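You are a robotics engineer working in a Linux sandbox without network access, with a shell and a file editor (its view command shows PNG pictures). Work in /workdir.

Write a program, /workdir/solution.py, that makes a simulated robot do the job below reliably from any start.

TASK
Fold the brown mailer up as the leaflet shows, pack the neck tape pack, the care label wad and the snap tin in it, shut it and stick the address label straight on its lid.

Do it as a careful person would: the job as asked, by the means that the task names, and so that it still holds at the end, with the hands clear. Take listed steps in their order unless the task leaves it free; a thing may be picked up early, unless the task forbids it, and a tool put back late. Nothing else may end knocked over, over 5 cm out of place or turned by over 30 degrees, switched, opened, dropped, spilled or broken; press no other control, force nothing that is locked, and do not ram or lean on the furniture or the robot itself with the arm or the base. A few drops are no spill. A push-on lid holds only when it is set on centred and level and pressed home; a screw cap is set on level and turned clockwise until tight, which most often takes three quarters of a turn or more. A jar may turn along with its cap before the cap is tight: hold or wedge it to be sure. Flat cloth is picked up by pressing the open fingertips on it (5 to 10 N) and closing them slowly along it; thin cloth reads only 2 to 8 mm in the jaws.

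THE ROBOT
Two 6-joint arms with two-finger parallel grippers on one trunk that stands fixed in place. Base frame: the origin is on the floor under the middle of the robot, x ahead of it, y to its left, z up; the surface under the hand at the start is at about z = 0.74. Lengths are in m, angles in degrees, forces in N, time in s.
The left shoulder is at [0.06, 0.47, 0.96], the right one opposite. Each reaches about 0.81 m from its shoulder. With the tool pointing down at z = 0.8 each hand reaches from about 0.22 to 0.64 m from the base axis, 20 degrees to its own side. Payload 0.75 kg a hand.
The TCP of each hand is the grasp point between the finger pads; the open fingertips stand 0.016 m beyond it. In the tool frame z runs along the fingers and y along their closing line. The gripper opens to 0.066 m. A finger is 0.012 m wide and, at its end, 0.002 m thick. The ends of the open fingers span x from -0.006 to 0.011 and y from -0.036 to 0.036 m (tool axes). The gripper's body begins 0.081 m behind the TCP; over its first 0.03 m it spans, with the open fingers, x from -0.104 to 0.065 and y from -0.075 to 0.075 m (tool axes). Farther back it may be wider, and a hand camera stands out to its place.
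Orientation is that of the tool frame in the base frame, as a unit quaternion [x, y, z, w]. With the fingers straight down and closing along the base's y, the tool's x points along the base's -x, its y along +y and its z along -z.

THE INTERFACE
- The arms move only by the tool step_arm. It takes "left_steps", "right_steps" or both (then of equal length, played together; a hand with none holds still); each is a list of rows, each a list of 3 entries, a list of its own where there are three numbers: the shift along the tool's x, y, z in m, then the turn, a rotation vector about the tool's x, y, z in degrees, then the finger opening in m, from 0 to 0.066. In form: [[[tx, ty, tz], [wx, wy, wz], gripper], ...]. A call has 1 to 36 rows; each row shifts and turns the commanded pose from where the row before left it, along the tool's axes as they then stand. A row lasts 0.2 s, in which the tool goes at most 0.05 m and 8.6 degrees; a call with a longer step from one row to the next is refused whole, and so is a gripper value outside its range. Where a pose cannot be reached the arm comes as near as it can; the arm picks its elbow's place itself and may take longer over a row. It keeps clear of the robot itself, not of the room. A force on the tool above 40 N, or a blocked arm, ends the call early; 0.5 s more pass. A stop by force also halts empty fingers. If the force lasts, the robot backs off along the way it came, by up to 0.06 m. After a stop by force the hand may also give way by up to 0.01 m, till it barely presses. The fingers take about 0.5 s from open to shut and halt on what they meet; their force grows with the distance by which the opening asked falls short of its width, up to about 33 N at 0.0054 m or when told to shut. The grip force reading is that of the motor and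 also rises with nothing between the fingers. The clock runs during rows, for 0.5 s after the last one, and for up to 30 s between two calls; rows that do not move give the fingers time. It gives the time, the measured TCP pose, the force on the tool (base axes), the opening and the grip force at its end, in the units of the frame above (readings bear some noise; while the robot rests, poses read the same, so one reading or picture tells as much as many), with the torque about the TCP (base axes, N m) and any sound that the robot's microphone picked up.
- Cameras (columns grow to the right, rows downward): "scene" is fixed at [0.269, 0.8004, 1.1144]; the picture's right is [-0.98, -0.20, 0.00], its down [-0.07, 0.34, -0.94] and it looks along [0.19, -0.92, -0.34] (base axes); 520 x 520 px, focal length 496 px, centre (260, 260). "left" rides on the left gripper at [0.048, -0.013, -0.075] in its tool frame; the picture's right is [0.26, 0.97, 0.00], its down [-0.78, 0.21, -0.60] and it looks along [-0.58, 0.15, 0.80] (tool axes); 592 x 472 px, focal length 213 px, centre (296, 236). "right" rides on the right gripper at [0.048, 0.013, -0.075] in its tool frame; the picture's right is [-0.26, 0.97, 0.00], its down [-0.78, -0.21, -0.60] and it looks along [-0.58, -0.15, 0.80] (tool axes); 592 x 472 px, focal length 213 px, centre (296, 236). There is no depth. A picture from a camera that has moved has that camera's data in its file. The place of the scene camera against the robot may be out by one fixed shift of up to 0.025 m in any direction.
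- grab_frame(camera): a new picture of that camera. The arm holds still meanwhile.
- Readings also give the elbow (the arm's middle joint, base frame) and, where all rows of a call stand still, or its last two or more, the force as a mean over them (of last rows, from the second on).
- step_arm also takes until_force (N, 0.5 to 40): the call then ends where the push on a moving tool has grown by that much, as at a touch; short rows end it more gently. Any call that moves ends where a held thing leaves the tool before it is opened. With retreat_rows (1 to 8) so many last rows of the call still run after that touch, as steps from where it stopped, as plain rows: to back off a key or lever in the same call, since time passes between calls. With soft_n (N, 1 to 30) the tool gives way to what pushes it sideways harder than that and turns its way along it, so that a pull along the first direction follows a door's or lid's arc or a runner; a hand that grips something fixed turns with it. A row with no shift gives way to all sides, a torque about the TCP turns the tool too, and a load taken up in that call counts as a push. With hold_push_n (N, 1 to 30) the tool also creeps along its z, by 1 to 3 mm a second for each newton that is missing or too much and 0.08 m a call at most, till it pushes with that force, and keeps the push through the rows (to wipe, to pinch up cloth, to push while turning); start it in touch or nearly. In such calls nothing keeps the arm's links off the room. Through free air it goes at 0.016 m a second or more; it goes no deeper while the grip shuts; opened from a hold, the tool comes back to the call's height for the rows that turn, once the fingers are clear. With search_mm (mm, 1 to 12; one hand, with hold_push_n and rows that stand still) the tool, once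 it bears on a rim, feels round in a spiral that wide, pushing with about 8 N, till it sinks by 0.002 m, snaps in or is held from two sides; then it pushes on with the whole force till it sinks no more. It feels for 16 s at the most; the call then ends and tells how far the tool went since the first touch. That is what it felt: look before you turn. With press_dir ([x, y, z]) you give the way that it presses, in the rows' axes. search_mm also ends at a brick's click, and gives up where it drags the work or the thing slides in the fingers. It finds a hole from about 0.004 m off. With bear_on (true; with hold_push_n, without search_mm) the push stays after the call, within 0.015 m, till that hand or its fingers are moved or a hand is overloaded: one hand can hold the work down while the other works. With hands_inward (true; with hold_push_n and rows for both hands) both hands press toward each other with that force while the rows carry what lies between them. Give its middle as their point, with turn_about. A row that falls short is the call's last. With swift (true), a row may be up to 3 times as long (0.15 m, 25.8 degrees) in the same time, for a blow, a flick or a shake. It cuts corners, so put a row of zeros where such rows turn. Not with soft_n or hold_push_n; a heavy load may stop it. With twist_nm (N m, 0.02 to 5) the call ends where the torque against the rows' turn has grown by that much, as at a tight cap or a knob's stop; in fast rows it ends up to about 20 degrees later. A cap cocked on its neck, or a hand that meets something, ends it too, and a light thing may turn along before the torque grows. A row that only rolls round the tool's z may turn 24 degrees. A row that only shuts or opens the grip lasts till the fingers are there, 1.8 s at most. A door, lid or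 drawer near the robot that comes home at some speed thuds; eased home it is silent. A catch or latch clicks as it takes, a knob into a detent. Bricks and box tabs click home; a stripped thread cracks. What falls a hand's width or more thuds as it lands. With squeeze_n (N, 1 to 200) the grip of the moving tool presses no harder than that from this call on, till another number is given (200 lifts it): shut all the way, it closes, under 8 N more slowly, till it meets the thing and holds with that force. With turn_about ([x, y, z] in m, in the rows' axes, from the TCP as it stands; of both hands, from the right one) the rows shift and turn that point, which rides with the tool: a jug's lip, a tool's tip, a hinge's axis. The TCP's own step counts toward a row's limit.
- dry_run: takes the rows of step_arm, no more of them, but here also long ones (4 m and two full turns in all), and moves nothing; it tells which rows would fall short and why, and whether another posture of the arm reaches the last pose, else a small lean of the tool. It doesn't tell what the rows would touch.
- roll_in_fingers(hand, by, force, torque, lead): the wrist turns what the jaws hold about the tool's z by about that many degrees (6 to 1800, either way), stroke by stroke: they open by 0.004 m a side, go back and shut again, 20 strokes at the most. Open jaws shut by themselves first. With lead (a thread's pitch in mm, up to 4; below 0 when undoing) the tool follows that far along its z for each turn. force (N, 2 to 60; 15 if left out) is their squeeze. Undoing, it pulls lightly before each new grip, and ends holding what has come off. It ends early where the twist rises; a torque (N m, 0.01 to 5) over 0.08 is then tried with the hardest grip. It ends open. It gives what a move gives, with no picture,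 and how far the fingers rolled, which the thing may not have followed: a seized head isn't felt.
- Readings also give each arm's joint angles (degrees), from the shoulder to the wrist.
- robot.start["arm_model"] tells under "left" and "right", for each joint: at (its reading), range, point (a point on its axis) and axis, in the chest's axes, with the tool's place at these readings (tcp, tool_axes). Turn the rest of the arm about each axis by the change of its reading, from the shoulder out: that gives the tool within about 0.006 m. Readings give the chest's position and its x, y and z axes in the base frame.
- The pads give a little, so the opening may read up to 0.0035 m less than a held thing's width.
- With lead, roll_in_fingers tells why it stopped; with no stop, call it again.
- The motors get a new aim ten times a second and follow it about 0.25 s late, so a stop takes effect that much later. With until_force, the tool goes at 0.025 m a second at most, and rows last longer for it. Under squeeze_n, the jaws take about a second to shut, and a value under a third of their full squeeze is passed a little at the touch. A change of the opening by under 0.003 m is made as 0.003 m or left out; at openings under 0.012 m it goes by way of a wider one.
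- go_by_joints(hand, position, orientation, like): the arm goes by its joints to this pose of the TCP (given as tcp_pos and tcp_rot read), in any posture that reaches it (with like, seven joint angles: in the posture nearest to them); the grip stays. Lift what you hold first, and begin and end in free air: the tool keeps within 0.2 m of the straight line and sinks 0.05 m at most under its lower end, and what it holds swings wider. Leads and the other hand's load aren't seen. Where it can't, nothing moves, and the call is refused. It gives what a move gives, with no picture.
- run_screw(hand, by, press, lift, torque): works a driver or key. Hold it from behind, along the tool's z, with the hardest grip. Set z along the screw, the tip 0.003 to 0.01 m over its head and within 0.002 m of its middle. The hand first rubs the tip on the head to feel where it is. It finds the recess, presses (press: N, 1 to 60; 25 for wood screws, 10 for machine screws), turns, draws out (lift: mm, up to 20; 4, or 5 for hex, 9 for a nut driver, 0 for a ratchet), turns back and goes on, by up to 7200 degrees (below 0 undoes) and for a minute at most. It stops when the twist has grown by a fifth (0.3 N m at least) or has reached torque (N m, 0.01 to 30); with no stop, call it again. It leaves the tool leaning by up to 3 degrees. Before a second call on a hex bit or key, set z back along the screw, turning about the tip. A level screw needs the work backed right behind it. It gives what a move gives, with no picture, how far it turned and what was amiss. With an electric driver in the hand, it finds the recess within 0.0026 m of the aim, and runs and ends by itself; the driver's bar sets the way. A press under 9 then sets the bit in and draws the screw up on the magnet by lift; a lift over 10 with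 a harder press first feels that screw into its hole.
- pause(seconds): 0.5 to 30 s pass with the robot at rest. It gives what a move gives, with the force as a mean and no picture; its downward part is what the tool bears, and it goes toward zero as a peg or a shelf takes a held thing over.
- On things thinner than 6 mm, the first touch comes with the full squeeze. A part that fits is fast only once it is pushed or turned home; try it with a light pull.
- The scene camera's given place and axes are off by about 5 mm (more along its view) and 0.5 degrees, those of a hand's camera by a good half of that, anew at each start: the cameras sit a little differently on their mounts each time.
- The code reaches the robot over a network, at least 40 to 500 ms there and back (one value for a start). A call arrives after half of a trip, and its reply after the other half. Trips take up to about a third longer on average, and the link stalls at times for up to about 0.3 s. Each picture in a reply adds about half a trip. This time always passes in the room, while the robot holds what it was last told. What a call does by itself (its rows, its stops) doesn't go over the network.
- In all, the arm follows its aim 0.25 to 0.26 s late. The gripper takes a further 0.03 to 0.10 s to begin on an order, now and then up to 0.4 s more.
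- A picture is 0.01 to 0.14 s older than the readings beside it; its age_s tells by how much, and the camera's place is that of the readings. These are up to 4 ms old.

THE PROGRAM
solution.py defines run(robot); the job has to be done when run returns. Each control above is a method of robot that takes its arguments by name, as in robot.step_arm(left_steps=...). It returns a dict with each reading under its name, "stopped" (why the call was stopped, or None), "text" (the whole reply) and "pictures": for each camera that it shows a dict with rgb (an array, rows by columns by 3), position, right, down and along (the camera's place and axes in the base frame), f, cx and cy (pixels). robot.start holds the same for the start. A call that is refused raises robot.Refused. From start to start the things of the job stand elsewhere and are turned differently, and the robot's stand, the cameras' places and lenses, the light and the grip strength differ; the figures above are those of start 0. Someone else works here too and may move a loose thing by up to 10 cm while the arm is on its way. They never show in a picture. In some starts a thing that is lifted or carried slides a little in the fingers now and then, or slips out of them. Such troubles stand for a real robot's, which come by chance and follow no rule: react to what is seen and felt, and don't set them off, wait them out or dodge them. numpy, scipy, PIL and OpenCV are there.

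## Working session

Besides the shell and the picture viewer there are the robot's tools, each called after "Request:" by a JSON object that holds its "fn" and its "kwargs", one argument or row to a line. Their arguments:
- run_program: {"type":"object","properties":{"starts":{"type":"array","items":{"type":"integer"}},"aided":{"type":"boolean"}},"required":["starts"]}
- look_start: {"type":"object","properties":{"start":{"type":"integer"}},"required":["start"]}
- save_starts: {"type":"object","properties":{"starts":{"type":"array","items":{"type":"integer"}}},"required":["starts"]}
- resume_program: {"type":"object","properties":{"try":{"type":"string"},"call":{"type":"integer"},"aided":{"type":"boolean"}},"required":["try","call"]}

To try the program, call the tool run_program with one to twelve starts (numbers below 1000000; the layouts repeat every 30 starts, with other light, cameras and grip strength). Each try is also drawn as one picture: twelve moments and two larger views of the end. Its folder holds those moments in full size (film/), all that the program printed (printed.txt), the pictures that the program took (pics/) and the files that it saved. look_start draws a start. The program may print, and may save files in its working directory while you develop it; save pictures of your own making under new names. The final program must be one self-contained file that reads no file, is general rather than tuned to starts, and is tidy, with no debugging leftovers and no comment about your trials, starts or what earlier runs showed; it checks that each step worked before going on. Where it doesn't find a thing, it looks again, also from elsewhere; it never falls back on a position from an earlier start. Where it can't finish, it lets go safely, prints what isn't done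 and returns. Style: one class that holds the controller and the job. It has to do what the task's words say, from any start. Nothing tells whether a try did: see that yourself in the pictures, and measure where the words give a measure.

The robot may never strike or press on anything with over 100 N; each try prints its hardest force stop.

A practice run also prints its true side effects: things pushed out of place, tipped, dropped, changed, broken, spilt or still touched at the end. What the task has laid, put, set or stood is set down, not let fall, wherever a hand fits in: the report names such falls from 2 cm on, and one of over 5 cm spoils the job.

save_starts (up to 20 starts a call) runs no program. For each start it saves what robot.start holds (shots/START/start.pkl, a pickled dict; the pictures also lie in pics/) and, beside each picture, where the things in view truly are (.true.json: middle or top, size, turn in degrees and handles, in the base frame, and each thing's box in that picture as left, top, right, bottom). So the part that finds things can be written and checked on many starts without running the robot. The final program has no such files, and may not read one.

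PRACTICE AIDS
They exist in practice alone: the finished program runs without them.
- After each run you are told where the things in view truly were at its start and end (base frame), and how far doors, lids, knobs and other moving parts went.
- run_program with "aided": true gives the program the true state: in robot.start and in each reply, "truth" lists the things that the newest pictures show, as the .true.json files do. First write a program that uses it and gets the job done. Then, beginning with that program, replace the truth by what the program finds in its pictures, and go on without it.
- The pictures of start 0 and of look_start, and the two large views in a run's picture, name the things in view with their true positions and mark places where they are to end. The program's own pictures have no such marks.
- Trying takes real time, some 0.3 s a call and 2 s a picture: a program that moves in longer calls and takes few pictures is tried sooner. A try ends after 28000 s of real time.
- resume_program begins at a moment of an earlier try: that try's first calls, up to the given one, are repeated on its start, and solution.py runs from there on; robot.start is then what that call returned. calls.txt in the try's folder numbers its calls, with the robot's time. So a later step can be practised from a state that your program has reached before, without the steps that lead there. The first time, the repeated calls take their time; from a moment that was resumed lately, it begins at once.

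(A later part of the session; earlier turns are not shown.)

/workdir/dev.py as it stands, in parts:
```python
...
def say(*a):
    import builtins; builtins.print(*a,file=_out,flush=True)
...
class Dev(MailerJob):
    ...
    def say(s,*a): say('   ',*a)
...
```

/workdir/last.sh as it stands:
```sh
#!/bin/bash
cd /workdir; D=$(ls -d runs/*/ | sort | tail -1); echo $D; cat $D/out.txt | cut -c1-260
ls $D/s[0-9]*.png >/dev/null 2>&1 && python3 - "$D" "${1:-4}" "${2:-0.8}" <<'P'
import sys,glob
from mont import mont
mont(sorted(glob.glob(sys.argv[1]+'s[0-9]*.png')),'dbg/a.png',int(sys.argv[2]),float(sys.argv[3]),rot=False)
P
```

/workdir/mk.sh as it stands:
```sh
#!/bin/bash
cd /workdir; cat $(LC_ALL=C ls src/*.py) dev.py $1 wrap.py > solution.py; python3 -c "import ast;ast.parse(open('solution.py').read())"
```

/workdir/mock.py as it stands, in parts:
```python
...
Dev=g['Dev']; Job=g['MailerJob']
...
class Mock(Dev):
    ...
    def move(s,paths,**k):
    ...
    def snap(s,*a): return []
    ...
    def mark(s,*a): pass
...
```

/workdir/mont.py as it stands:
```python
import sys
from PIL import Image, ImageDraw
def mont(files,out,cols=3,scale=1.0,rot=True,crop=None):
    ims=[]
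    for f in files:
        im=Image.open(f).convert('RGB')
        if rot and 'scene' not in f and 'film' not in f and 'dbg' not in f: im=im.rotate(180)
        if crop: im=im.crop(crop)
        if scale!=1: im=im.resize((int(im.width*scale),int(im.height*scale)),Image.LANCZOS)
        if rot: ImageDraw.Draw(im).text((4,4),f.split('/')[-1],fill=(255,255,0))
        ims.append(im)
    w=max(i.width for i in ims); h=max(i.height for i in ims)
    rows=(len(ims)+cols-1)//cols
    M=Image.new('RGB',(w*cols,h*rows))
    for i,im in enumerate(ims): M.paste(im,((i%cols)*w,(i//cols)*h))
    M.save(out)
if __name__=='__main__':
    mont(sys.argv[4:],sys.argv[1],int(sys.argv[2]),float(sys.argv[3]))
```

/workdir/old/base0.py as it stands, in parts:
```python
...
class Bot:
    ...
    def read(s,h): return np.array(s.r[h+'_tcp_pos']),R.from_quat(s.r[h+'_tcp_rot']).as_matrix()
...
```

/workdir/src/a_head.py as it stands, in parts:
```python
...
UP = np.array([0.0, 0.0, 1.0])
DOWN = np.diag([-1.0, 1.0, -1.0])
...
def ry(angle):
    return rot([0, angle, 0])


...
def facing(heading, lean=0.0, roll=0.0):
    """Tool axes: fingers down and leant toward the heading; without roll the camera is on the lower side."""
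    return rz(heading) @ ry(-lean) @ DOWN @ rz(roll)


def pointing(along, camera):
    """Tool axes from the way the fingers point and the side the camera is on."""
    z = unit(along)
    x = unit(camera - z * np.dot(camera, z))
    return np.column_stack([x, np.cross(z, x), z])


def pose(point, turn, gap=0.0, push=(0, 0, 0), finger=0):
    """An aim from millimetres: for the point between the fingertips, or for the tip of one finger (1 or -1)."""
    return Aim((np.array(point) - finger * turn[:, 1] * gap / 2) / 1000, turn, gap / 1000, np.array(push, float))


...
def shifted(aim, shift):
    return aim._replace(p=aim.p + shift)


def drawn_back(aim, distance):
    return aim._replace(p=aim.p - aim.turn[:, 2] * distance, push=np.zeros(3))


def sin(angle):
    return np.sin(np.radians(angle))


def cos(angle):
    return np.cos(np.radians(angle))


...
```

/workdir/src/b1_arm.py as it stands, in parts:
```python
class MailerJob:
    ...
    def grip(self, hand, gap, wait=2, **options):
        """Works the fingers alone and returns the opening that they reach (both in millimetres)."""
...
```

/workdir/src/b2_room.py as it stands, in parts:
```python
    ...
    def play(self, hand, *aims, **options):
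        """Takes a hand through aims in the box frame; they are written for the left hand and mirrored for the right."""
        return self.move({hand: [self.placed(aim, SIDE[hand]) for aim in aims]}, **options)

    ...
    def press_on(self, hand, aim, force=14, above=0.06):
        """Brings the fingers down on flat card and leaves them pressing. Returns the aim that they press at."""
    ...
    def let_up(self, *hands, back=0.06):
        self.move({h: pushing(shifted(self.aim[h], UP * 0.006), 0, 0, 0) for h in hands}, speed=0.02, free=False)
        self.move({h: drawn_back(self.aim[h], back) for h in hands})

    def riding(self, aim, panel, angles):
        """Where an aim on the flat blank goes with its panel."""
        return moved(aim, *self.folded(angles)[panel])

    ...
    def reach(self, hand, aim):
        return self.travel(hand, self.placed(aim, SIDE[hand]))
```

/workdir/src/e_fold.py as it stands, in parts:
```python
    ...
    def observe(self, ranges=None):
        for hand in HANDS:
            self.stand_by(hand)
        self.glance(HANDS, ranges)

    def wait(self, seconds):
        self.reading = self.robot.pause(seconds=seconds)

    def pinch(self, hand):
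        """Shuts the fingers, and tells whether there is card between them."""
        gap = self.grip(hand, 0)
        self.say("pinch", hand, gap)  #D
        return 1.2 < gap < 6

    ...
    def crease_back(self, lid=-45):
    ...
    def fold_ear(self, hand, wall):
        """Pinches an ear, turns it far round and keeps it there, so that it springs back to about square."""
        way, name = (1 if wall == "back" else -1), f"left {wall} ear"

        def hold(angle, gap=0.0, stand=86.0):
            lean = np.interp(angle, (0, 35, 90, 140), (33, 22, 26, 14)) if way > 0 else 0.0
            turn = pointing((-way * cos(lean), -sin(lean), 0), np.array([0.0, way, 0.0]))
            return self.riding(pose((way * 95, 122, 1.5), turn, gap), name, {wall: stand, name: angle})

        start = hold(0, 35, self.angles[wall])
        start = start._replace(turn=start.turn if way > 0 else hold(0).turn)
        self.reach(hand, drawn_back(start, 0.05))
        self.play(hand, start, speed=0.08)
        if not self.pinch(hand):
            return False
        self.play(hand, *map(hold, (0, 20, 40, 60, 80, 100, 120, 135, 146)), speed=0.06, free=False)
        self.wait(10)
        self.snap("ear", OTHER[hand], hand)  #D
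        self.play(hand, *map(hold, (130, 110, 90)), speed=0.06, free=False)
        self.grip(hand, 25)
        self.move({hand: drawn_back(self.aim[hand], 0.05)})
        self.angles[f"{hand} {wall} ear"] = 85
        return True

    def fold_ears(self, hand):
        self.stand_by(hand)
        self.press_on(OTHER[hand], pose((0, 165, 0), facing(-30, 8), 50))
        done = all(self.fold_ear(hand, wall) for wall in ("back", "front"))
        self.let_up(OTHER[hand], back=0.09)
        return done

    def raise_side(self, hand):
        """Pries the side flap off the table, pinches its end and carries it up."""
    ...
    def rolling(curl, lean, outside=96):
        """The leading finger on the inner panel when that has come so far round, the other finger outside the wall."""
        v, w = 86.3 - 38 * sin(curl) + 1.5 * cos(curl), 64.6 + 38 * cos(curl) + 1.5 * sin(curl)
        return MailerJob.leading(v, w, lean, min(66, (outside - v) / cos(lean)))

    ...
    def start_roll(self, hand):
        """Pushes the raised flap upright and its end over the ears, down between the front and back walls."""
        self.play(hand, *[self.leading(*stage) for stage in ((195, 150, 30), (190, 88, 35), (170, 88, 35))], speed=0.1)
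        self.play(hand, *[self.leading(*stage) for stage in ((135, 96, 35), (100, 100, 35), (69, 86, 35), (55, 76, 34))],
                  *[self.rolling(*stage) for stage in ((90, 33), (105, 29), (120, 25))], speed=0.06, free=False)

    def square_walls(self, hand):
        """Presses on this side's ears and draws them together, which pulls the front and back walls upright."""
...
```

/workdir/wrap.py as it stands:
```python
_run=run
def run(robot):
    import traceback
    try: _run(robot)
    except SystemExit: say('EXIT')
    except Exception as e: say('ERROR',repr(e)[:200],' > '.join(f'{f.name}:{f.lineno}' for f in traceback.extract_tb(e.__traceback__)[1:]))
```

```bash
cd /workdir && ./last.sh 4 0.7
```

```text
runs/056_start5/
[200] over ears box [0.323, 0.039, 0.742] 2 t0 F=83 B=78 L=-24 lfe=86? lbe=87? rfe=85 rbe=90 lo=49? lt=1 li=19 lw=13 | l[ -7.8 144.  166.4] F[ 1 -1 -4] r[  1.1 -75.8  66.2] F[-1  0  9]
[204] squared box [0.324, 0.039, 0.741] 3 t0 F=84 B=92 L=-23 lfe=86? lbe=87? rfe=83 rbe=94 lo=49? lt=1 li=19 lw=13 | l[ -7.6 143.6 167.4] F[ 1 -2 -4] r[  1.6 -72.6  56.8] F[-6 -5 17]
MARK squared call 204 t 425.3
[207] 120 box [0.324, 0.039, 0.741] 3 t0 F=84? B=92 L=-23? lfe=91 lbe=92 rfe=83 rbe=95 lo=90 lt=13 li=111 lw=8? | l[-1.5 73.9 39.1] F[-4  8  8] r[  2.  -71.8  57. ] F[-2 -1 16]
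MARK r120 call 207 t 432.5
[209] (135, 20) box [0.325, 0.035, 0.741] 3 t0 F=84? B=92 L=-23? lfe=89 lbe=89 rfe=83 rbe=96 lo=88 lt=9 li=126 lw=8? | l[-1.7 73.9 34.7] F[-2  4  5] r[  1.7 -72.3  55. ] F[-2 -1 15]
[211] (150, 14) box [0.325, 0.033, 0.741] 3 t0 F=84? B=92 L=-23? lfe=90 lbe=90 rfe=83 rbe=97 lo=90 lt=10 li=138 lw=8? | l[-2.8 76.7 33.1] F[-2  2  2] r[  1.8 -72.4  54.9] F[-1 -1 15]
[213] (160, 9) box [0.325, 0.033, 0.741] 3 t0 F=84? B=92 L=-23? lfe=90 lbe=90 rfe=83 rbe=97 lo=90 lt=17 li=136 lw=8? | l[-3.1 77.4 32.7] F[-2  3  5] r[  1.8 -72.3  54.9] F[-2 -1 15]
[215] (170, 4) box [0.325, 0.033, 0.741] 3 t0 F=84? B=92 L=-23? lfe=90 lbe=90 rfe=83 rbe=97 lo=90 lt=33 li=130 lw=8? | l[-3.4 79.8 31.7] F[-1 -1  0] r[  1.8 -72.3  54.9] F[-1 -1 15]
[217] (180, 0) box [0.324, 0.035, 0.741] 3 t0 F=84? B=92? L=-23? lfe=90 lbe=90 rfe=83 rbe=94 lo=90 lt=46 li=126 lw=8? | l[-4.4 84.2 30. ] F[ 0 -1  1] r[  1.3 -72.   54.8] F[-2  0 15]
MARK r180 call 217 t 441.1
8.3
[220] shut box [0.324, 0.035, 0.741] 3 t0 F=84 B=91 L=-23? lfe=90 lbe=90 rfe=83 rbe=94 lo=90 lt=57 li=122 lw=8? | l[-4.3 86.2 29.5] F[-1  1  1] r[  1.3 -72.   54.8] F[-1  0 16]
MARK shut call 220 t 443.0
[222] open box [0.325, 0.035, 0.741] 3 t0 F=84 B=91 L=-23? lfe=90 lbe=90 rfe=83 rbe=94 lo=90 lt=48 li=117 lw=8? | l[-4.7 87.  28.8] F[-2  2  1] r[  1.3 -72.   54.8] F[-2  0 15]
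```

```bash
cd /workdir && python3 - <<'P'
from mont import mont
D='runs/056_start5/'
mont([D+'s001.png',D+'s002.png',D+'s003.png',D+'s011.png'],'dbg/a.png',2,1.5,rot=False)
P
```

```text
(no output)
```

View /workdir/dbg/a.png

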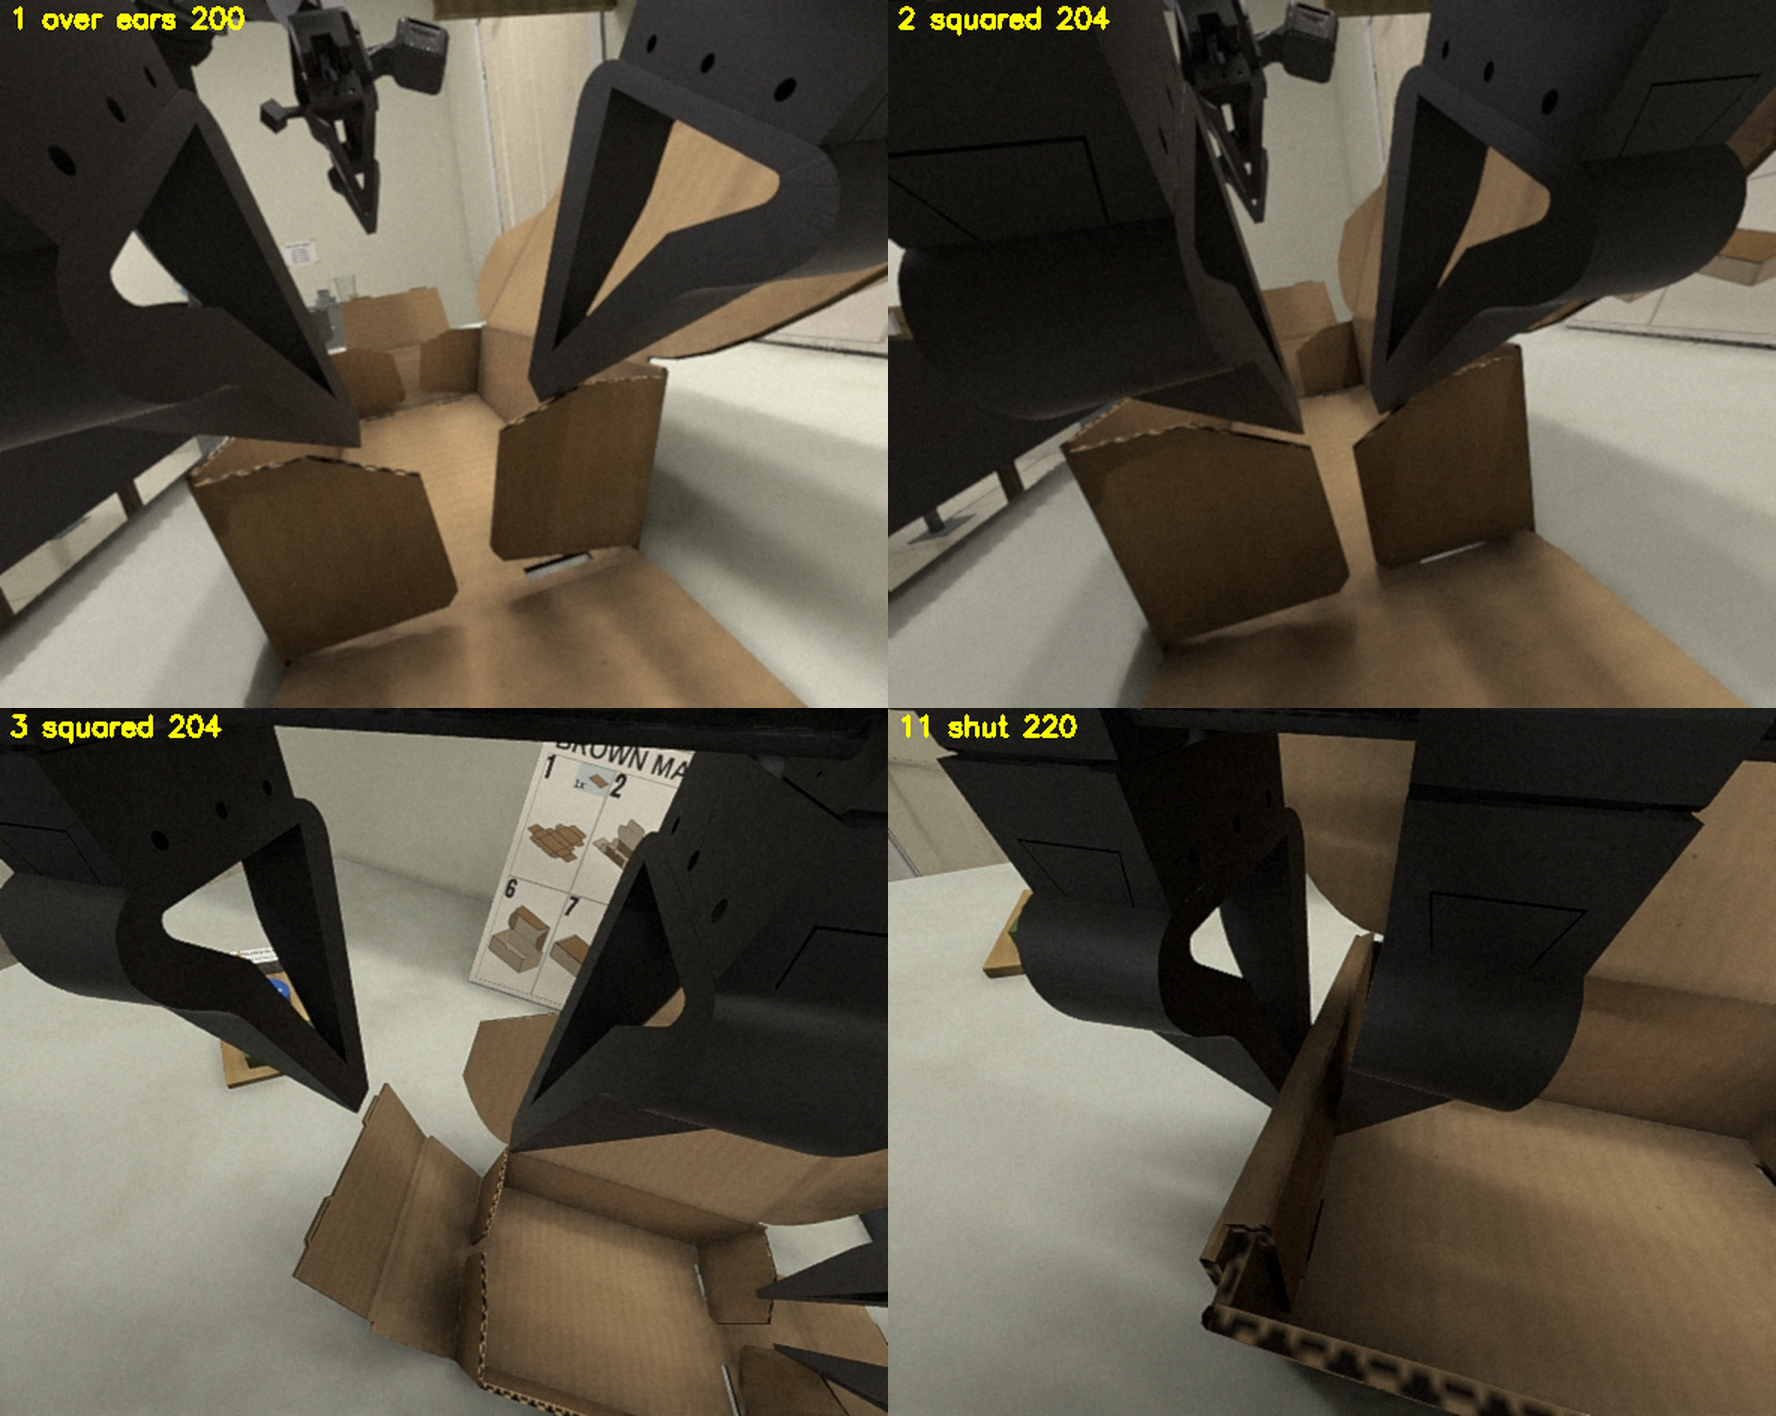

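```bash
cd /workdir && cat > e33.py <<'E'
def run(robot):
    j=Dev(robot,'/workdir/runs/050_start5/raised.pkl'); L,R='left','right'
    def press(angle, force=0.0):
        spot = j.riding(pose((-102, 40, 0), DOWN), "front", {"front": angle}).p * 1000
        turn = ry(np.interp(angle, (90, 105, 140), (0, 12, -5))) @ facing(-90, 12)
        return pose(spot, turn, 62, (0.25 * force, 0, -force), finger=-1)
    j.snap('0',L,'scene')
    for dwell in (1,2,4):
        j.play(R,press(70),speed=0.06)
        j.play(R,press(85),press(105),speed=0.06,free=False)
        j.play(R, press(115, 2), press(128, 4), press(141, 6), press(141, 10), speed=0.04, free=False)
        for _ in range(dwell): j.wait(30)
        j.snap('deep',L,'scene')
        j.play(R, *map(press, (135, 120, 100, 80, 70)), speed=0.06)
        j.snap(f'after {dwell*30}',L,'scene'); j.wait(30); j.snap('later',L,'scene')
E
python3 mock.py e33.py && ./mk.sh e33.py
```

```text
mock ok
```

Request:
{"fn": "resume_program", "kwargs": {
  "try": "050_start5",
  "call": 97,
  "aided": true
}}

```text
start 5: the program ran to its end; ended at 513 s after 42 calls; force stops 0; side effects: tp box lid is still touched; tp box left dust is still touched; picture: runs/057_start5/film.png
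truly, at the start (base frame, m): brown mailer middle [0.35, 0.013, 0.741], turned -90.0 degrees; neck tape pack middle [0.432, 0.344, 0.756], turned 131.0 degrees; brown mailer inside top [0.354, 0.013, 0.743], turned -90.0 degrees; care label wad middle [0.531, 0.441, 0.757], turned 138.0 degrees; snap tin middle [0.48, 0.397, 0.757], turned 134.0 degrees; address label middle [0.355, -0.283, 0.816], turned -94.0 degrees; brown mailer front wall middle [0.263, 0.013, 0.741], turned to 0.0 degrees (shut 90.0, open 0.0); brown mailer right front ear middle [0.263, -0.102, 0.741], turned to -0.0 degrees (shut 90.0, open 0.0); trim board middle [0.481, 0.392, 0.744], turned 134.0 degrees; brown mailer right outer wall middle [0.35, -0.112, 0.741], turned to -0.0 degrees (shut 90.0, open 0.0); brown mailer left front ear middle [0.264, 0.128, 0.741], turned to -0.0 degrees (shut 90.0, open 0.0); brown mailer right wall top middle [0.35, -0.147, 0.741], turned to 0.0 degrees (shut 90.0, open 0.0); brown mailer back wall middle [0.439, 0.013, 0.741], turned to -0.0 degrees (shut 90.0, open 0.0); brown mailer left outer wall middle [0.351, 0.138, 0.741], turned to -0.0 degrees (shut 90.0, open 0.0); brown mailer right back ear middle [0.437, -0.102, 0.741], turned to 0.0 degrees (shut 90.0, open 0.0); brown mailer right inner wall middle [0.35, -0.181, 0.741], turned to 0.0 degrees (shut 90.0, open 0.0)
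truly, at the end (base frame, m): brown mailer middle [0.33, 0.034, 0.748], turned -90.0 degrees; neck tape pack middle [0.432, 0.344, 0.756], turned 131.0 degrees; brown mailer inside top [0.334, 0.034, 0.749], turned -90.0 degrees; care label wad middle [0.531, 0.441, 0.757], turned 138.0 degrees; snap tin middle [0.48, 0.397, 0.757], turned 134.0 degrees; address label middle [0.355, -0.283, 0.816], turned -94.0 degrees; brown mailer left lid wing middle [0.444, 0.141, 0.853], turned to 6.1 degrees (shut 90.0, open 0.0); brown mailer front wall middle [0.271, 0.035, 0.776], turned to 86.8 degrees (shut 90.0, open 0.0); brown mailer right front ear middle [0.267, -0.08, 0.776], turned to -8.7 degrees (shut 90.0, open 0.0); brown mailer lid middle [0.446, 0.036, 0.853], turned to -3.7 degrees (shut 90.0, open 0.0); brown mailer left back ear middle [0.401, 0.15, 0.776], turned to 0.0 degrees (shut 90.0, open 0.0); brown mailer right outer wall middle [0.331, -0.091, 0.75], turned to 0.7 degrees (shut 90.0, open 0.0); brown mailer tuck flap middle [0.489, 0.037, 0.923], turned to 0.0 degrees (shut 90.0, open 0.0); brown mailer back wall middle [0.402, 0.035, 0.779], turned to 58.8 degrees (shut 90.0, open 0.0); brown mailer right wall top middle [0.331, -0.125, 0.751], turned to -0.0 degrees (shut 90.0, open 0.0); brown mailer right back ear middle [0.401, -0.08, 0.779], turned to 0.0 degrees (shut 90.0, open 0.0)
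truly, parts that move: brown mailer front wall turns from 90 (shut) to 0 (open) degrees: 0 at the start, 0 to 145.5 on the way, 86.8 at the end; brown mailer right front ear turns from 90 (shut) to 0 (open) degrees: -0 at the start, -21 to 0.1 on the way, -8.7 at the end; brown mailer right outer wall turns from 90 (shut) to 0 (open) degrees: -0 at the start, -0 to 0.8 on the way, 0.7 at the end; brown mailer left front ear turns from 90 (shut) to 0 (open) degrees: -0 at the start, -0 to 0.5 on the way, 0.5 at the end; brown mailer right wall top turns from 90 (shut) to 0 (open) degrees: 0 at the start, 0 to 0 on the way, -0 at the end; brown mailer back wall turns from 90 (shut) to 0 (open) degrees: -0 at the start, -0 to 131.7 on the way, 58.8 at the end; brown mailer left outer wall turns from 90 (shut) to 0 (open) degrees: -0 at the start, -0 to 0.3 on the way, -0 at the end; brown mailer right back ear turns from 90 (shut) to 0 (open) degrees: 0 at the start, 0 to 0 on the way, 0 at the end
```

```bash
cd /workdir && ./last.sh 4 0.7
```

```text
runs/057_start5/
[99] 0 box [0.329, 0.036, 0.744] 0 t2 F=83 B=59 L=-4 rfe=-1 lw=6 | l[114.7  67.4 100.6] F[ 8 -2 -2] r[-42.7 -41.5 103.7] F[ 0  0 -6]
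[105] deep box [0.335, 0.036, 0.742] 0 t0 F=146 B=66 L=-7 rfe=-21 lw=5 | l[113.   67.  101.1] F[ 1 -1 -5] r[  8.8 -41.9  27.3] F[-2  2 14]
[108] after 30 box [0.33, 0.036, 0.744] 0 t2 F=87 B=60 L=-4 rfe=-8 lw=6 | l[114.2  68.  101.5] F[ 2  0 -2] r[-41.8 -39.4  42.8] F[ 6  9 -3]
[111] later box [0.33, 0.035, 0.747] 0 t3 F=87 B=59 L=-4 rfe=-8 lw=6 | l[114.1  66.9 104.5] F[ 1  0 -1] r[-42.9 -38.7  47.9] F[ 2  2 -2]
[118] deep box [0.336, 0.034, 0.743] 1 t1 F=146 B=64 L=-6 rfe=-21 lw=4 | l[114.   67.2 103. ] F[ 1 -1 -4] r[  9.3 -44.1  27.2] F[-3  2 15]
[121] after 60 box [0.332, 0.035, 0.746] 0 t3 F=87 B=59 L=-4 rfe=-8 lw=6 | l[115.1  67.8 103.3] F[ 0 -1 -1] r[-43.3 -39.6  43.6] F[ 5 10 -2]
[124] later box [0.33, 0.035, 0.748] 0 t3 F=87 B=59 L=-4 rfe=-8 lw=6 | l[114.3  66.9 105.5] F[ 0  0 -1] r[-43.5 -39.5  48.9] F[ 2  3 -3]
[133] deep box [0.336, 0.033, 0.744] 1 t2 F=144 B=62 L=-5 rfe=-17 ro=1 lw=4 | l[114.4  67.  103.9] F[ 0 -1 -3] r[  5.1 -45.5  26.1] F[-3  3 12]
[136] after 120 box [0.332, 0.035, 0.746] 0 t3 F=87 B=59 L=-4 rfe=-9 lw=6 | l[115.1  67.7 104.2] F[0 0 1] r[-43.  -40.1  41.3] F[ 6 10 -4]
[139] later box [0.33, 0.034, 0.748] 0 t3 F=87 B=59 L=-4 rfe=-9 lw=6 | l[114.3  66.9 105.7] F[ 1  1 -2] r[-43.3 -39.5  46.2] F[ 2  3 -2]
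```

```bash
cd /workdir && cat > e33.py <<'E'
def run(robot):
    j=Dev(robot,'/workdir/runs/050_start5/raised.pkl'); L,R='left','right'
    def press(angle, force=0.0):
        spot = j.riding(pose((-102, 40, 0), DOWN), "front", {"front": angle}).p * 1000
        turn = ry(np.interp(angle, (90, 105, 140), (0, 12, -5))) @ facing(-90, 12)
        return pose(spot, turn, 62, (0.25 * force, 0, -force), finger=-1)
    j.play(R,press(70),speed=0.06)
    j.play(R,press(85),press(105),speed=0.06,free=False)
    j.play(R, press(115, 2), press(128, 4), press(141, 6), speed=0.04, free=False)
    for a,f in ((141,6),(143,10),(146,14),(149,18),(152,22)):
        j.play(R,press(a,f),speed=0.03,free=False,wait=3); j.snap(f'f{f}',L,R)
    j.wait(12); j.snap('deep','scene')
    j.play(R, *map(press, (140, 120, 100, 80, 70)), speed=0.06)
    j.snap('after',L,'scene'); j.mark('deep')
E
python3 mock.py e33.py && ./mk.sh e33.py
```

```text
mock ok
```

Request:
{"fn": "resume_program", "kwargs": {
  "try": "050_start5",
  "call": 97,
  "aided": true
}}

```text
start 5: the program ran to its end; ended at 210 s after 23 calls; force stops 0; side effects: tp box lid is still touched; tp box left dust is still touched; picture: runs/058_start5/film.png
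truly, at the start (base frame, m): brown mailer middle [0.35, 0.013, 0.741], turned -90.0 degrees; neck tape pack middle [0.432, 0.344, 0.756], turned 131.0 degrees; brown mailer inside top [0.354, 0.013, 0.743], turned -90.0 degrees; care label wad middle [0.531, 0.441, 0.757], turned 138.0 degrees; snap tin middle [0.48, 0.397, 0.757], turned 134.0 degrees; address label middle [0.355, -0.283, 0.816], turned -94.0 degrees; brown mailer front wall middle [0.263, 0.013, 0.741], turned to 0.0 degrees (shut 90.0, open 0.0); brown mailer right front ear middle [0.263, -0.102, 0.741], turned to -0.0 degrees (shut 90.0, open 0.0); trim board middle [0.481, 0.392, 0.744], turned 134.0 degrees; brown mailer right outer wall middle [0.35, -0.112, 0.741], turned to -0.0 degrees (shut 90.0, open 0.0); brown mailer left front ear middle [0.264, 0.128, 0.741], turned to -0.0 degrees (shut 90.0, open 0.0); brown mailer right wall top middle [0.35, -0.147, 0.741], turned to 0.0 degrees (shut 90.0, open 0.0); brown mailer back wall middle [0.439, 0.013, 0.741], turned to -0.0 degrees (shut 90.0, open 0.0); brown mailer left outer wall middle [0.351, 0.138, 0.741], turned to -0.0 degrees (shut 90.0, open 0.0); brown mailer right back ear middle [0.437, -0.102, 0.741], turned to 0.0 degrees (shut 90.0, open 0.0); brown mailer right inner wall middle [0.35, -0.181, 0.741], turned to 0.0 degrees (shut 90.0, open 0.0)
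truly, at the end (base frame, m): brown mailer middle [0.329, 0.035, 0.745], turned -90.0 degrees; neck tape pack middle [0.432, 0.344, 0.756], turned 131.0 degrees; brown mailer inside top [0.333, 0.035, 0.746], turned -90.0 degrees; care label wad middle [0.531, 0.441, 0.757], turned 138.0 degrees; snap tin middle [0.48, 0.397, 0.757], turned 134.0 degrees; address label middle [0.355, -0.283, 0.816], turned -94.0 degrees; brown mailer left lid wing middle [0.443, 0.142, 0.849], turned to 6.0 degrees (shut 90.0, open 0.0); brown mailer front wall middle [0.275, 0.035, 0.774], turned to 96.1 degrees (shut 90.0, open 0.0); brown mailer right front ear middle [0.26, -0.074, 0.775], turned to -40.5 degrees (shut 90.0, open 0.0); brown mailer lid middle [0.445, 0.037, 0.848], turned to -3.5 degrees (shut 90.0, open 0.0); brown mailer left back ear middle [0.4, 0.151, 0.772], turned to 0.0 degrees (shut 90.0, open 0.0); brown mailer right outer wall middle [0.33, -0.09, 0.746], turned to 0.1 degrees (shut 90.0, open 0.0); brown mailer tuck flap middle [0.489, 0.037, 0.918], turned to 0.0 degrees (shut 90.0, open 0.0); brown mailer back wall middle [0.401, 0.036, 0.774], turned to 59.8 degrees (shut 90.0, open 0.0); brown mailer right wall top middle [0.33, -0.125, 0.746], turned to 0.0 degrees (shut 90.0, open 0.0); brown mailer right back ear middle [0.401, -0.079, 0.774], turned to 0.0 degrees (shut 90.0, open 0.0)
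truly, parts that move: brown mailer front wall turns from 90 (shut) to 0 (open) degrees: 0 at the start, 0 to 161.6 on the way, 96.1 at the end; brown mailer right front ear turns from 90 (shut) to 0 (open) degrees: -0 at the start, -74.7 to -0 on the way, -40.5 at the end; brown mailer right outer wall turns from 90 (shut) to 0 (open) degrees: -0 at the start, -0 to 0.1 on the way, 0.1 at the end; brown mailer left front ear turns from 90 (shut) to 0 (open) degrees: -0 at the start, -0 to -0 on the way, -0 at the end; brown mailer right wall top turns from 90 (shut) to 0 (open) degrees: 0 at the start, 0 to 0 on the way, 0 at the end; brown mailer back wall turns from 90 (shut) to 0 (open) degrees: -0 at the start, -0 to 66.9 on the way, 59.8 at the end; brown mailer left outer wall turns from 90 (shut) to 0 (open) degrees: -0 at the start, -0 to -0 on the way, -0 at the end; brown mailer right back ear turns from 90 (shut) to 0 (open) degrees: 0 at the start, 0 to 0 on the way, 0 at the end
```

```bash
cd /workdir && ./last.sh 4 0.7
```

```text
runs/058_start5/
[103] f6 box [0.335, 0.036, 0.742] 1 t0 F=136 B=65 L=-6 rfe=-3 lw=5 | l[114.4  67.7 100.5] F[ 5 -2 -3] r[  6.9 -40.5  33.1] F[4 8 2]
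[106] f10 box [0.336, 0.036, 0.742] 0 t0 F=141 B=66 L=-7 rfe=-9 lw=5 | l[114.1  67.5 100.7] F[ 4 -2 -5] r[  8.3 -40.9  30.7] F[-5 -2 15]
[109] f14 box [0.336, 0.036, 0.741] 0 t0 F=144 B=66 L=-7 rfe=-16 lw=5 | l[113.5  67.2 100.4] F[ 4 -2 -6] r[  9.3 -41.8  28.6] F[-2  6 19]
[112] f18 box [0.336, 0.036, 0.741] 0 t0 F=147 B=66 L=-7 rfe=-23 lw=5 | l[113.4  67.2 100.5] F[ 4 -2 -6] r[ 10.2 -41.7  27.4] F[-6  3 24]
[115] f22 box [0.336, 0.036, 0.741] 0 t0 F=149 B=67 L=-7 rfe=-29 lw=5 | l[113.4  67.1 100.5] F[ 4 -2 -5] r[ 11.  -42.1  26. ] F[-10   0  27]
[117] deep box [0.336, 0.034, 0.741] 1 t0 F=162 B=67 L=-7 rfe=-75 lw=4 | l[112.3  66.  100.6] F[ 2 -3 -6] r[ 14.2 -44.5  19.3] F[-5  4 23]
[120] after box [0.329, 0.035, 0.745] 0 t2 F=96 B=60 L=-4 rfe=-40 lw=6 | l[113.6  67.3 100.9] F[ 2 -1 -2] r[-41.5 -38.9  44. ] F[ 5 11 -3]
MARK deep call 120 t 209.4
```

View /workdir/dbg/a.png

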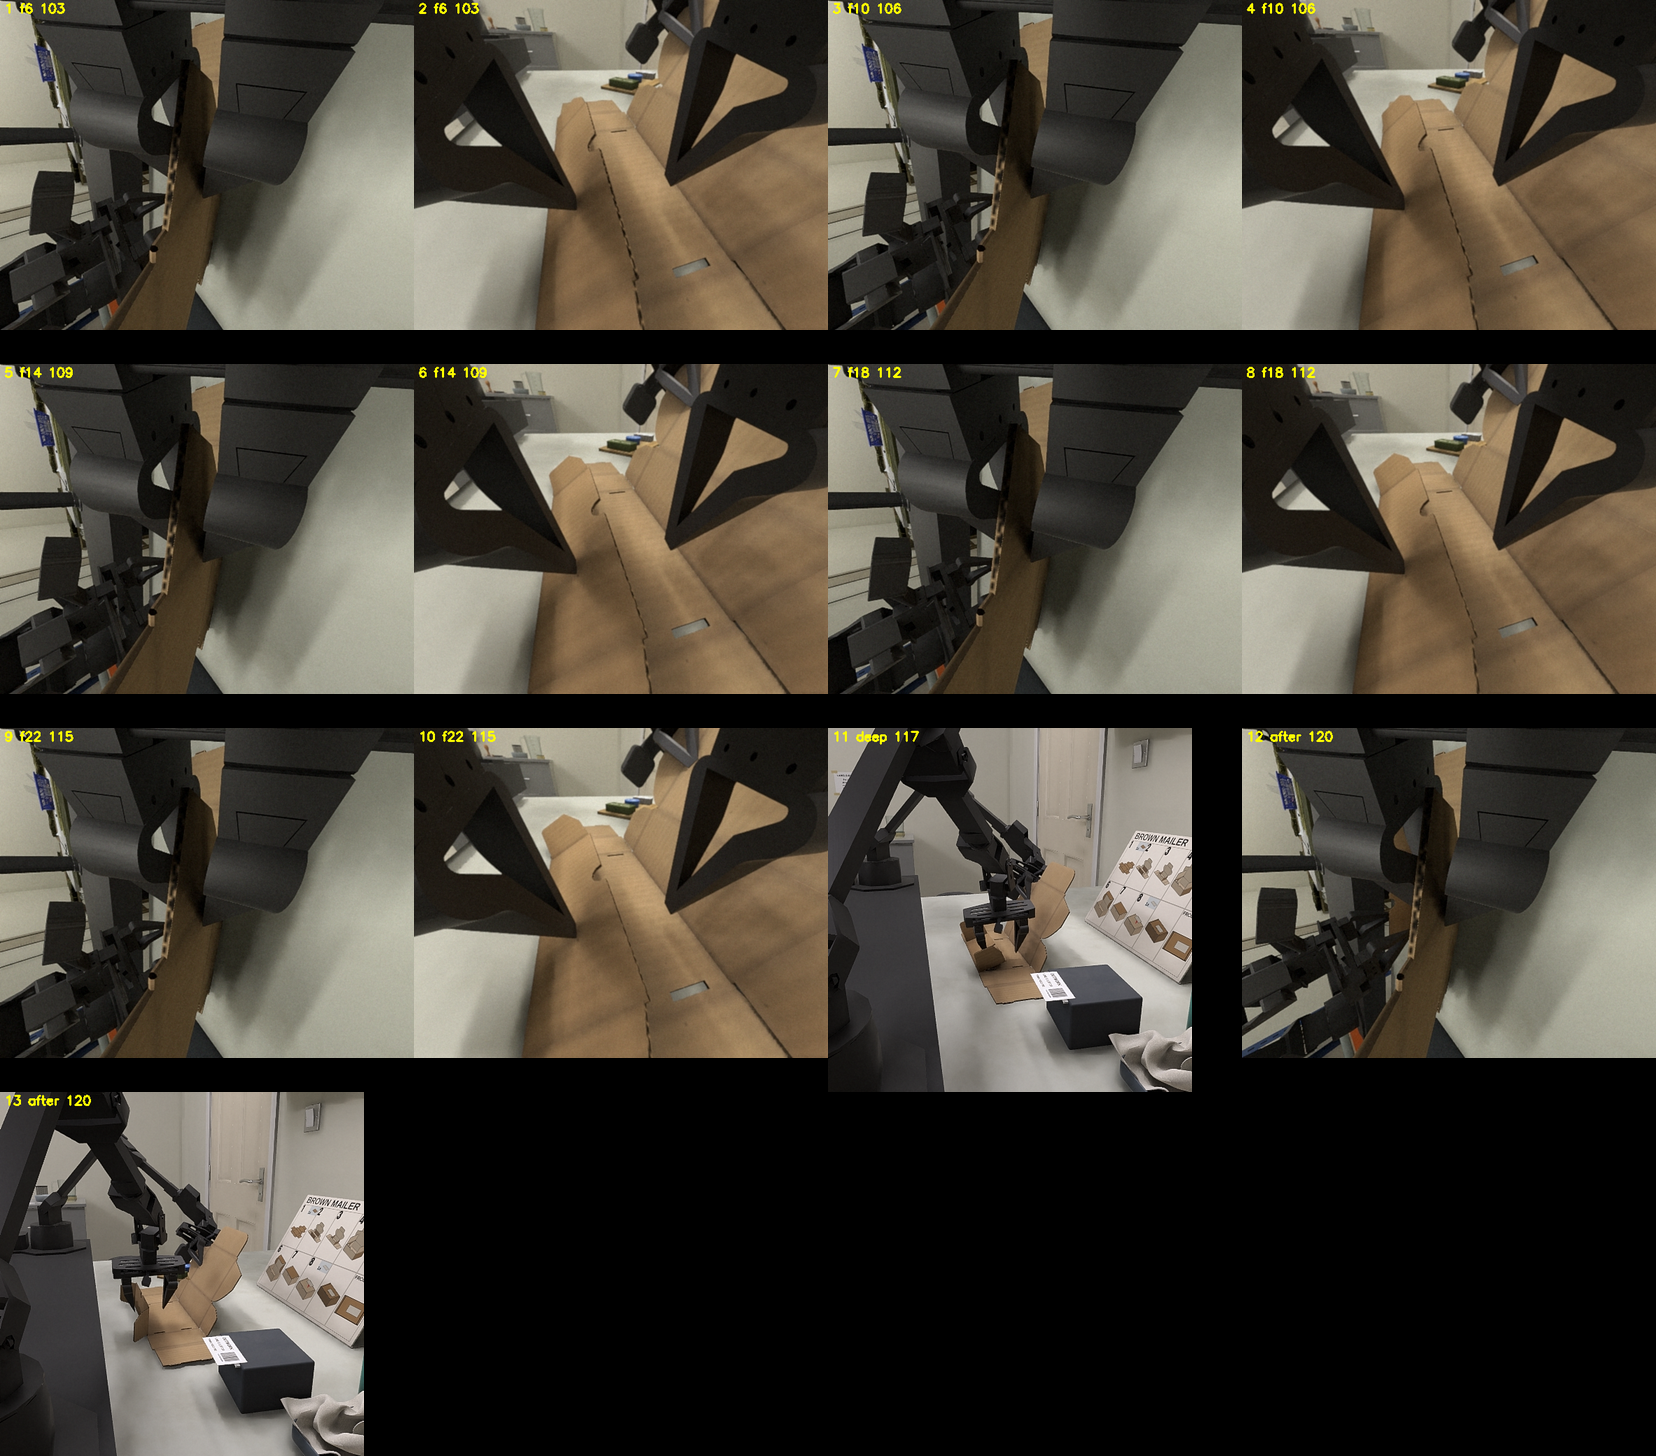

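```bash
cd /workdir && python3 - <<'P'
import re
s=open('src/e_fold.py').read()
old=s[s.index("        def hold(angle, gap=0.0, stand=86.0):"):s.index("        self.wait(10)\n        self.snap(\"ear\"")]
new='''        def hold(angle, gap=0.0, stand=87.0):
            lean = np.interp(angle, (0, 35, 90, 140), (33, 22, 26, 14)) if way > 0 else 0.0
            turn = pointing((-way * cos(lean), -sin(lean), 0), np.array([0.0, way, 0.0]))
            return self.riding(pose((way * 95, 122, 1.5), turn, gap), name, {wall: stand, name: angle})

        now = self.angles[f"{hand} {wall} ear"]
        start = hold(now, 35, self.angles[wall])
        start = start._replace(turn=start.turn if way > 0 else hold(max(now, -20)).turn)
        self.reach(hand, drawn_back(start, 0.05))
        self.play(hand, start, speed=0.08)
        if not self.pinch(hand):
            return False
        self.play(hand, *map(hold, (*np.arange(now, 130, 20), 135, 146)), speed=0.06, free=False)
'''
s=s.replace(old,new)
s=s.replace('''        self.play(hand, *map(hold, (130, 110, 90)), speed=0.06, free=False)
        self.grip(hand, 25)''','''        self.play(hand, *map(hold, (130, 110, 90)), speed=0.06, free=False)
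        self.grip(hand, 25)''')
open('src/e_fold.py','w').write(s)
P
cat > e34.py <<'E'
def run(robot):
    j=Dev(robot,'/workdir/runs/058_start5/deep.pkl'); L,R='left','right'
    j.move({R: shifted(j.aim[R], UP * 0.06)}); j.angles.update({'front':95,'left front ear':-35,'right front ear':-35})
    j.crease_back()
    W={'front':(70,110),'back':(50,100),'lid':(-50,20)}
    j.observe({**W,'left front ear':(-60,10),'right front ear':(-60,10),'left back ear':(-30,10),'right back ear':(-30,10)}); j.mark('walls')
    assert j.fold_ears('left'); j.observe({**W,'left front ear':(40,110),'left back ear':(40,110)}); j.mark('lears')
    assert j.fold_ears('right'); j.observe({**W,'right front ear':(40,110),'right back ear':(40,110)}); j.mark('ears')
    j.press_on('right',pose((8,44,0),facing(-20,8),24))
    if not j.raise_side('left'): return
    j.snap('rest','left','right'); j.mark('side')
    j.let_up(R,back=0.09)
    j.square_walls(R); j.snap('squared',R,L); j.mark('squared')
    j.start_roll(L); j.snap('120',R,L); j.mark('r120')
    for st in ((135,20),(150,14),(160,9),(170,4),(180,0)):
        j.play(L,j.rolling(*st),speed=0.03,free=False,wait=1); j.snap(str(st),L)
    j.mark('r180')
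    say(j.grip(L,0)); j.snap('shut',R,L); j.mark('shut')
    j.grip(L,30); j.snap('open',L)
E
python3 mock.py e34.py && ./mk.sh e34.py
```

```text
  line 7>fold_ears>press_on `self.play(hand, shifted(aim, UP * 0.004), speed=0.08)` right right wing=8
  line 7>fold_ears>press_on `self.play(hand, pushing(aim, 0, 0, -force), speed=0.02, free` right right wing=7
  line 7>fold_ears><genexpr>>fold_ear `self.play(hand, start, speed=0.08)` left left wing=14
  line 7>fold_ears><genexpr>>fold_ear `self.play(hand, *map(hold, (*np.arange(now, 130, 20), 135, 1` left lid=2
  line 7>fold_ears><genexpr>>fold_ear `self.play(hand, *map(hold, (130, 110, 90)), speed=0.06, free` left lid=3
  line 7>fold_ears><genexpr>>fold_ear `self.reach(hand, drawn_back(start, 0.05))` left ease(j5)=4
  line 7>fold_ears><genexpr>>fold_ear `self.play(hand, start, speed=0.08)` left ease(j5)=3
  UNREACHABLE left [-73.3 116.2  40.5] [ 59.4  21.  116.9  -4.   40.6 177.4]
FAILED line 7>fold_ears><genexpr>>fold_ear `self.play(hand, *map(hold, (*np.arange(now, 130, 20), 135, 1` the left hand cannot reach [0.3 0.2 0.8]
```

```bash
cd /workdir && python3 - <<'P'
s=open('src/e_fold.py').read()
old=s[s.index("        now = self.angles[f\"{hand} {wall} ear\"]"):s.index("        self.wait(10)\n        self.snap(\"ear\"")]
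new='''        flat = hold(0, 44, min(self.angles[wall], 90))
        start = flat._replace(p=hold(self.angles[f"{hand} {wall} ear"], 0, self.angles[wall]).p)
        self.reach(hand, drawn_back(start, 0.05))
        self.play(hand, start, flat, speed=0.08)
        if not self.pinch(hand):
            return False
        self.play(hand, *map(hold, (0, 20, 40, 60, 80, 100, 120, 135, 146)), speed=0.06, free=False)
'''
s=s.replace(old,new)
open('src/e_fold.py','w').write(s)
P
python3 mock.py e34.py | cut -c1-150 && ./mk.sh e34.py
```

```text
  line 7>fold_ears>press_on `self.play(hand, shifted(aim, UP * 0.004), speed=0.08)` right right wing=8
  line 7>fold_ears>press_on `self.play(hand, pushing(aim, 0, 0, -force), speed=0.02, free` right right wing=7
  line 7>fold_ears><genexpr>>fold_ear `self.play(hand, start, flat, speed=0.08)` left left wing=14
  line 7>fold_ears><genexpr>>fold_ear `self.play(hand, *map(hold, (0, 20, 40, 60, 80, 100, 120, 135` left lid=2
  line 7>fold_ears><genexpr>>fold_ear `self.play(hand, *map(hold, (130, 110, 90)), speed=0.06, free` left lid=3
  line 7>fold_ears>let_up `self.move({h: pushing(shifted(self.aim[h], UP * 0.006), 0, 0` right right wing=8
  line 8>fold_ears>press_on `self.play(hand, shifted(aim, UP * 0.004), speed=0.08)` left left wing=5
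  line 8>fold_ears>press_on `self.play(hand, pushing(aim, 0, 0, -force), speed=0.02, free` left left wing=5
  line 8>fold_ears><genexpr>>fold_ear `self.play(hand, start, flat, speed=0.08)` right right wing=14
  line 8>fold_ears><genexpr>>fold_ear `self.play(hand, *map(hold, (0, 20, 40, 60, 80, 100, 120, 135` right lid=3
  line 8>fold_ears><genexpr>>fold_ear `self.play(hand, *map(hold, (130, 110, 90)), speed=0.06, free` right lid=3
  line 8>fold_ears>let_up `self.move({h: pushing(shifted(self.aim[h], UP * 0.006), 0, 0` left left wing=5
  line 9>press_on `self.play(hand, shifted(aim, UP * 0.004), speed=0.08)` right lid=4
  line 9>press_on `self.play(hand, pushing(aim, 0, 0, -force), speed=0.02, free` right lid=3
  line 12>let_up `self.move({h: pushing(shifted(self.aim[h], UP * 0.006), 0, 0` right lid=4
  line 12>let_up `self.move({h: drawn_back(self.aim[h], back) for h in hands})` right lid=12
  line 14>start_roll `self.play(hand, *[self.leading(*stage) for stage in ((135, 9` left left inner=2
  line 16 left left inner=1
  line 16 left left inner=6
  line 16 left left inner=3
  line 16 left left inner=3
  line 16 left left inner=7
mock ok
```

Request:
{"fn": "resume_program", "kwargs": {
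  "try": "058_start5",
  "call": 120,
  "aided": true
}}

```text
start 5: the program ran to its end; ended at 478 s after 126 calls; force stops 0; side effects: tp box left inner is still touched; tp box right back ear is still touched; picture: runs/059_start5/film.png
truly, at the start (base frame, m): brown mailer middle [0.35, 0.013, 0.741], turned -90.0 degrees; neck tape pack middle [0.432, 0.344, 0.756], turned 131.0 degrees; brown mailer inside top [0.354, 0.013, 0.743], turned -90.0 degrees; care label wad middle [0.531, 0.441, 0.757], turned 138.0 degrees; snap tin middle [0.48, 0.397, 0.757], turned 134.0 degrees; address label middle [0.355, -0.283, 0.816], turned -94.0 degrees; brown mailer front wall middle [0.263, 0.013, 0.741], turned to 0.0 degrees (shut 90.0, open 0.0); brown mailer right front ear middle [0.263, -0.102, 0.741], turned to -0.0 degrees (shut 90.0, open 0.0); trim board middle [0.481, 0.392, 0.744], turned 134.0 degrees; brown mailer right outer wall middle [0.35, -0.112, 0.741], turned to -0.0 degrees (shut 90.0, open 0.0); brown mailer left front ear middle [0.264, 0.128, 0.741], turned to -0.0 degrees (shut 90.0, open 0.0); brown mailer right wall top middle [0.35, -0.147, 0.741], turned to 0.0 degrees (shut 90.0, open 0.0); brown mailer back wall middle [0.439, 0.013, 0.741], turned to -0.0 degrees (shut 90.0, open 0.0); brown mailer left outer wall middle [0.351, 0.138, 0.741], turned to -0.0 degrees (shut 90.0, open 0.0); brown mailer right back ear middle [0.437, -0.102, 0.741], turned to 0.0 degrees (shut 90.0, open 0.0); brown mailer right inner wall middle [0.35, -0.181, 0.741], turned to 0.0 degrees (shut 90.0, open 0.0)
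truly, at the end (base frame, m): brown mailer middle [0.33, 0.036, 0.741], turned -89.0 degrees; neck tape pack middle [0.432, 0.344, 0.756], turned 131.0 degrees; brown mailer inside top [0.334, 0.036, 0.743], turned -89.0 degrees; address label middle [0.355, -0.283, 0.816], turned -94.0 degrees; brown mailer left outer wall middle [0.328, 0.129, 0.773], turned to 89.9 degrees (shut 90.0, open 0.0); brown mailer left inner wall middle [0.328, 0.116, 0.779], turned to 116.9 degrees (shut 90.0, open 0.0); brown mailer left wall top middle [0.328, 0.126, 0.807], turned to 48.1 degrees (shut 90.0, open 0.0); brown mailer left front ear middle [0.297, 0.125, 0.771], turned to 89.6 degrees (shut 90.0, open 0.0); brown mailer right back ear middle [0.363, -0.051, 0.771], turned to 95.0 degrees (shut 90.0, open 0.0); brown mailer right front ear middle [0.301, -0.059, 0.771], turned to 80.2 degrees (shut 90.0, open 0.0); brown mailer right outer wall middle [0.333, -0.089, 0.742], turned to 0.4 degrees (shut 90.0, open 0.0); brown mailer right lid wing middle [0.407, -0.068, 0.856], turned to 1.3 degrees (shut 90.0, open 0.0); brown mailer right wall top middle [0.334, -0.124, 0.742], turned to -0.0 degrees (shut 90.0, open 0.0); brown mailer front wall middle [0.274, 0.034, 0.773], turned to 91.4 degrees (shut 90.0, open 0.0); brown mailer back wall middle [0.386, 0.037, 0.773], turned to 91.4 degrees (shut 90.0, open 0.0); brown mailer left lid wing middle [0.398, 0.142, 0.858], turned to 10.8 degrees (shut 90.0, open 0.0)
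truly, parts that move: brown mailer front wall turns from 90 (shut) to 0 (open) degrees: 0 at the start, 0 to 161.6 on the way, 91.4 at the end; brown mailer right front ear turns from 90 (shut) to 0 (open) degrees: -0 at the start, -74.7 to 141.2 on the way, 80.2 at the end; brown mailer right outer wall turns from 90 (shut) to 0 (open) degrees: -0 at the start, -0.7 to 0.7 on the way, 0.4 at the end; brown mailer left front ear turns from 90 (shut) to 0 (open) degrees: -0 at the start, -40.6 to 141.2 on the way, 89.6 at the end; brown mailer right wall top turns from 90 (shut) to 0 (open) degrees: 0 at the start, -0.1 to 0.4 on the way, -0 at the end; brown mailer back wall turns from 90 (shut) to 0 (open) degrees: -0 at the start, -0 to 140.5 on the way, 91.4 at the end; brown mailer left outer wall turns from 90 (shut) to 0 (open) degrees: -0 at the start, -0 to 90.5 on the way, 89.9 at the end; brown mailer right back ear turns from 90 (shut) to 0 (open) degrees: 0 at the start, -0.9 to 145.6 on the way, 95 at the end
```

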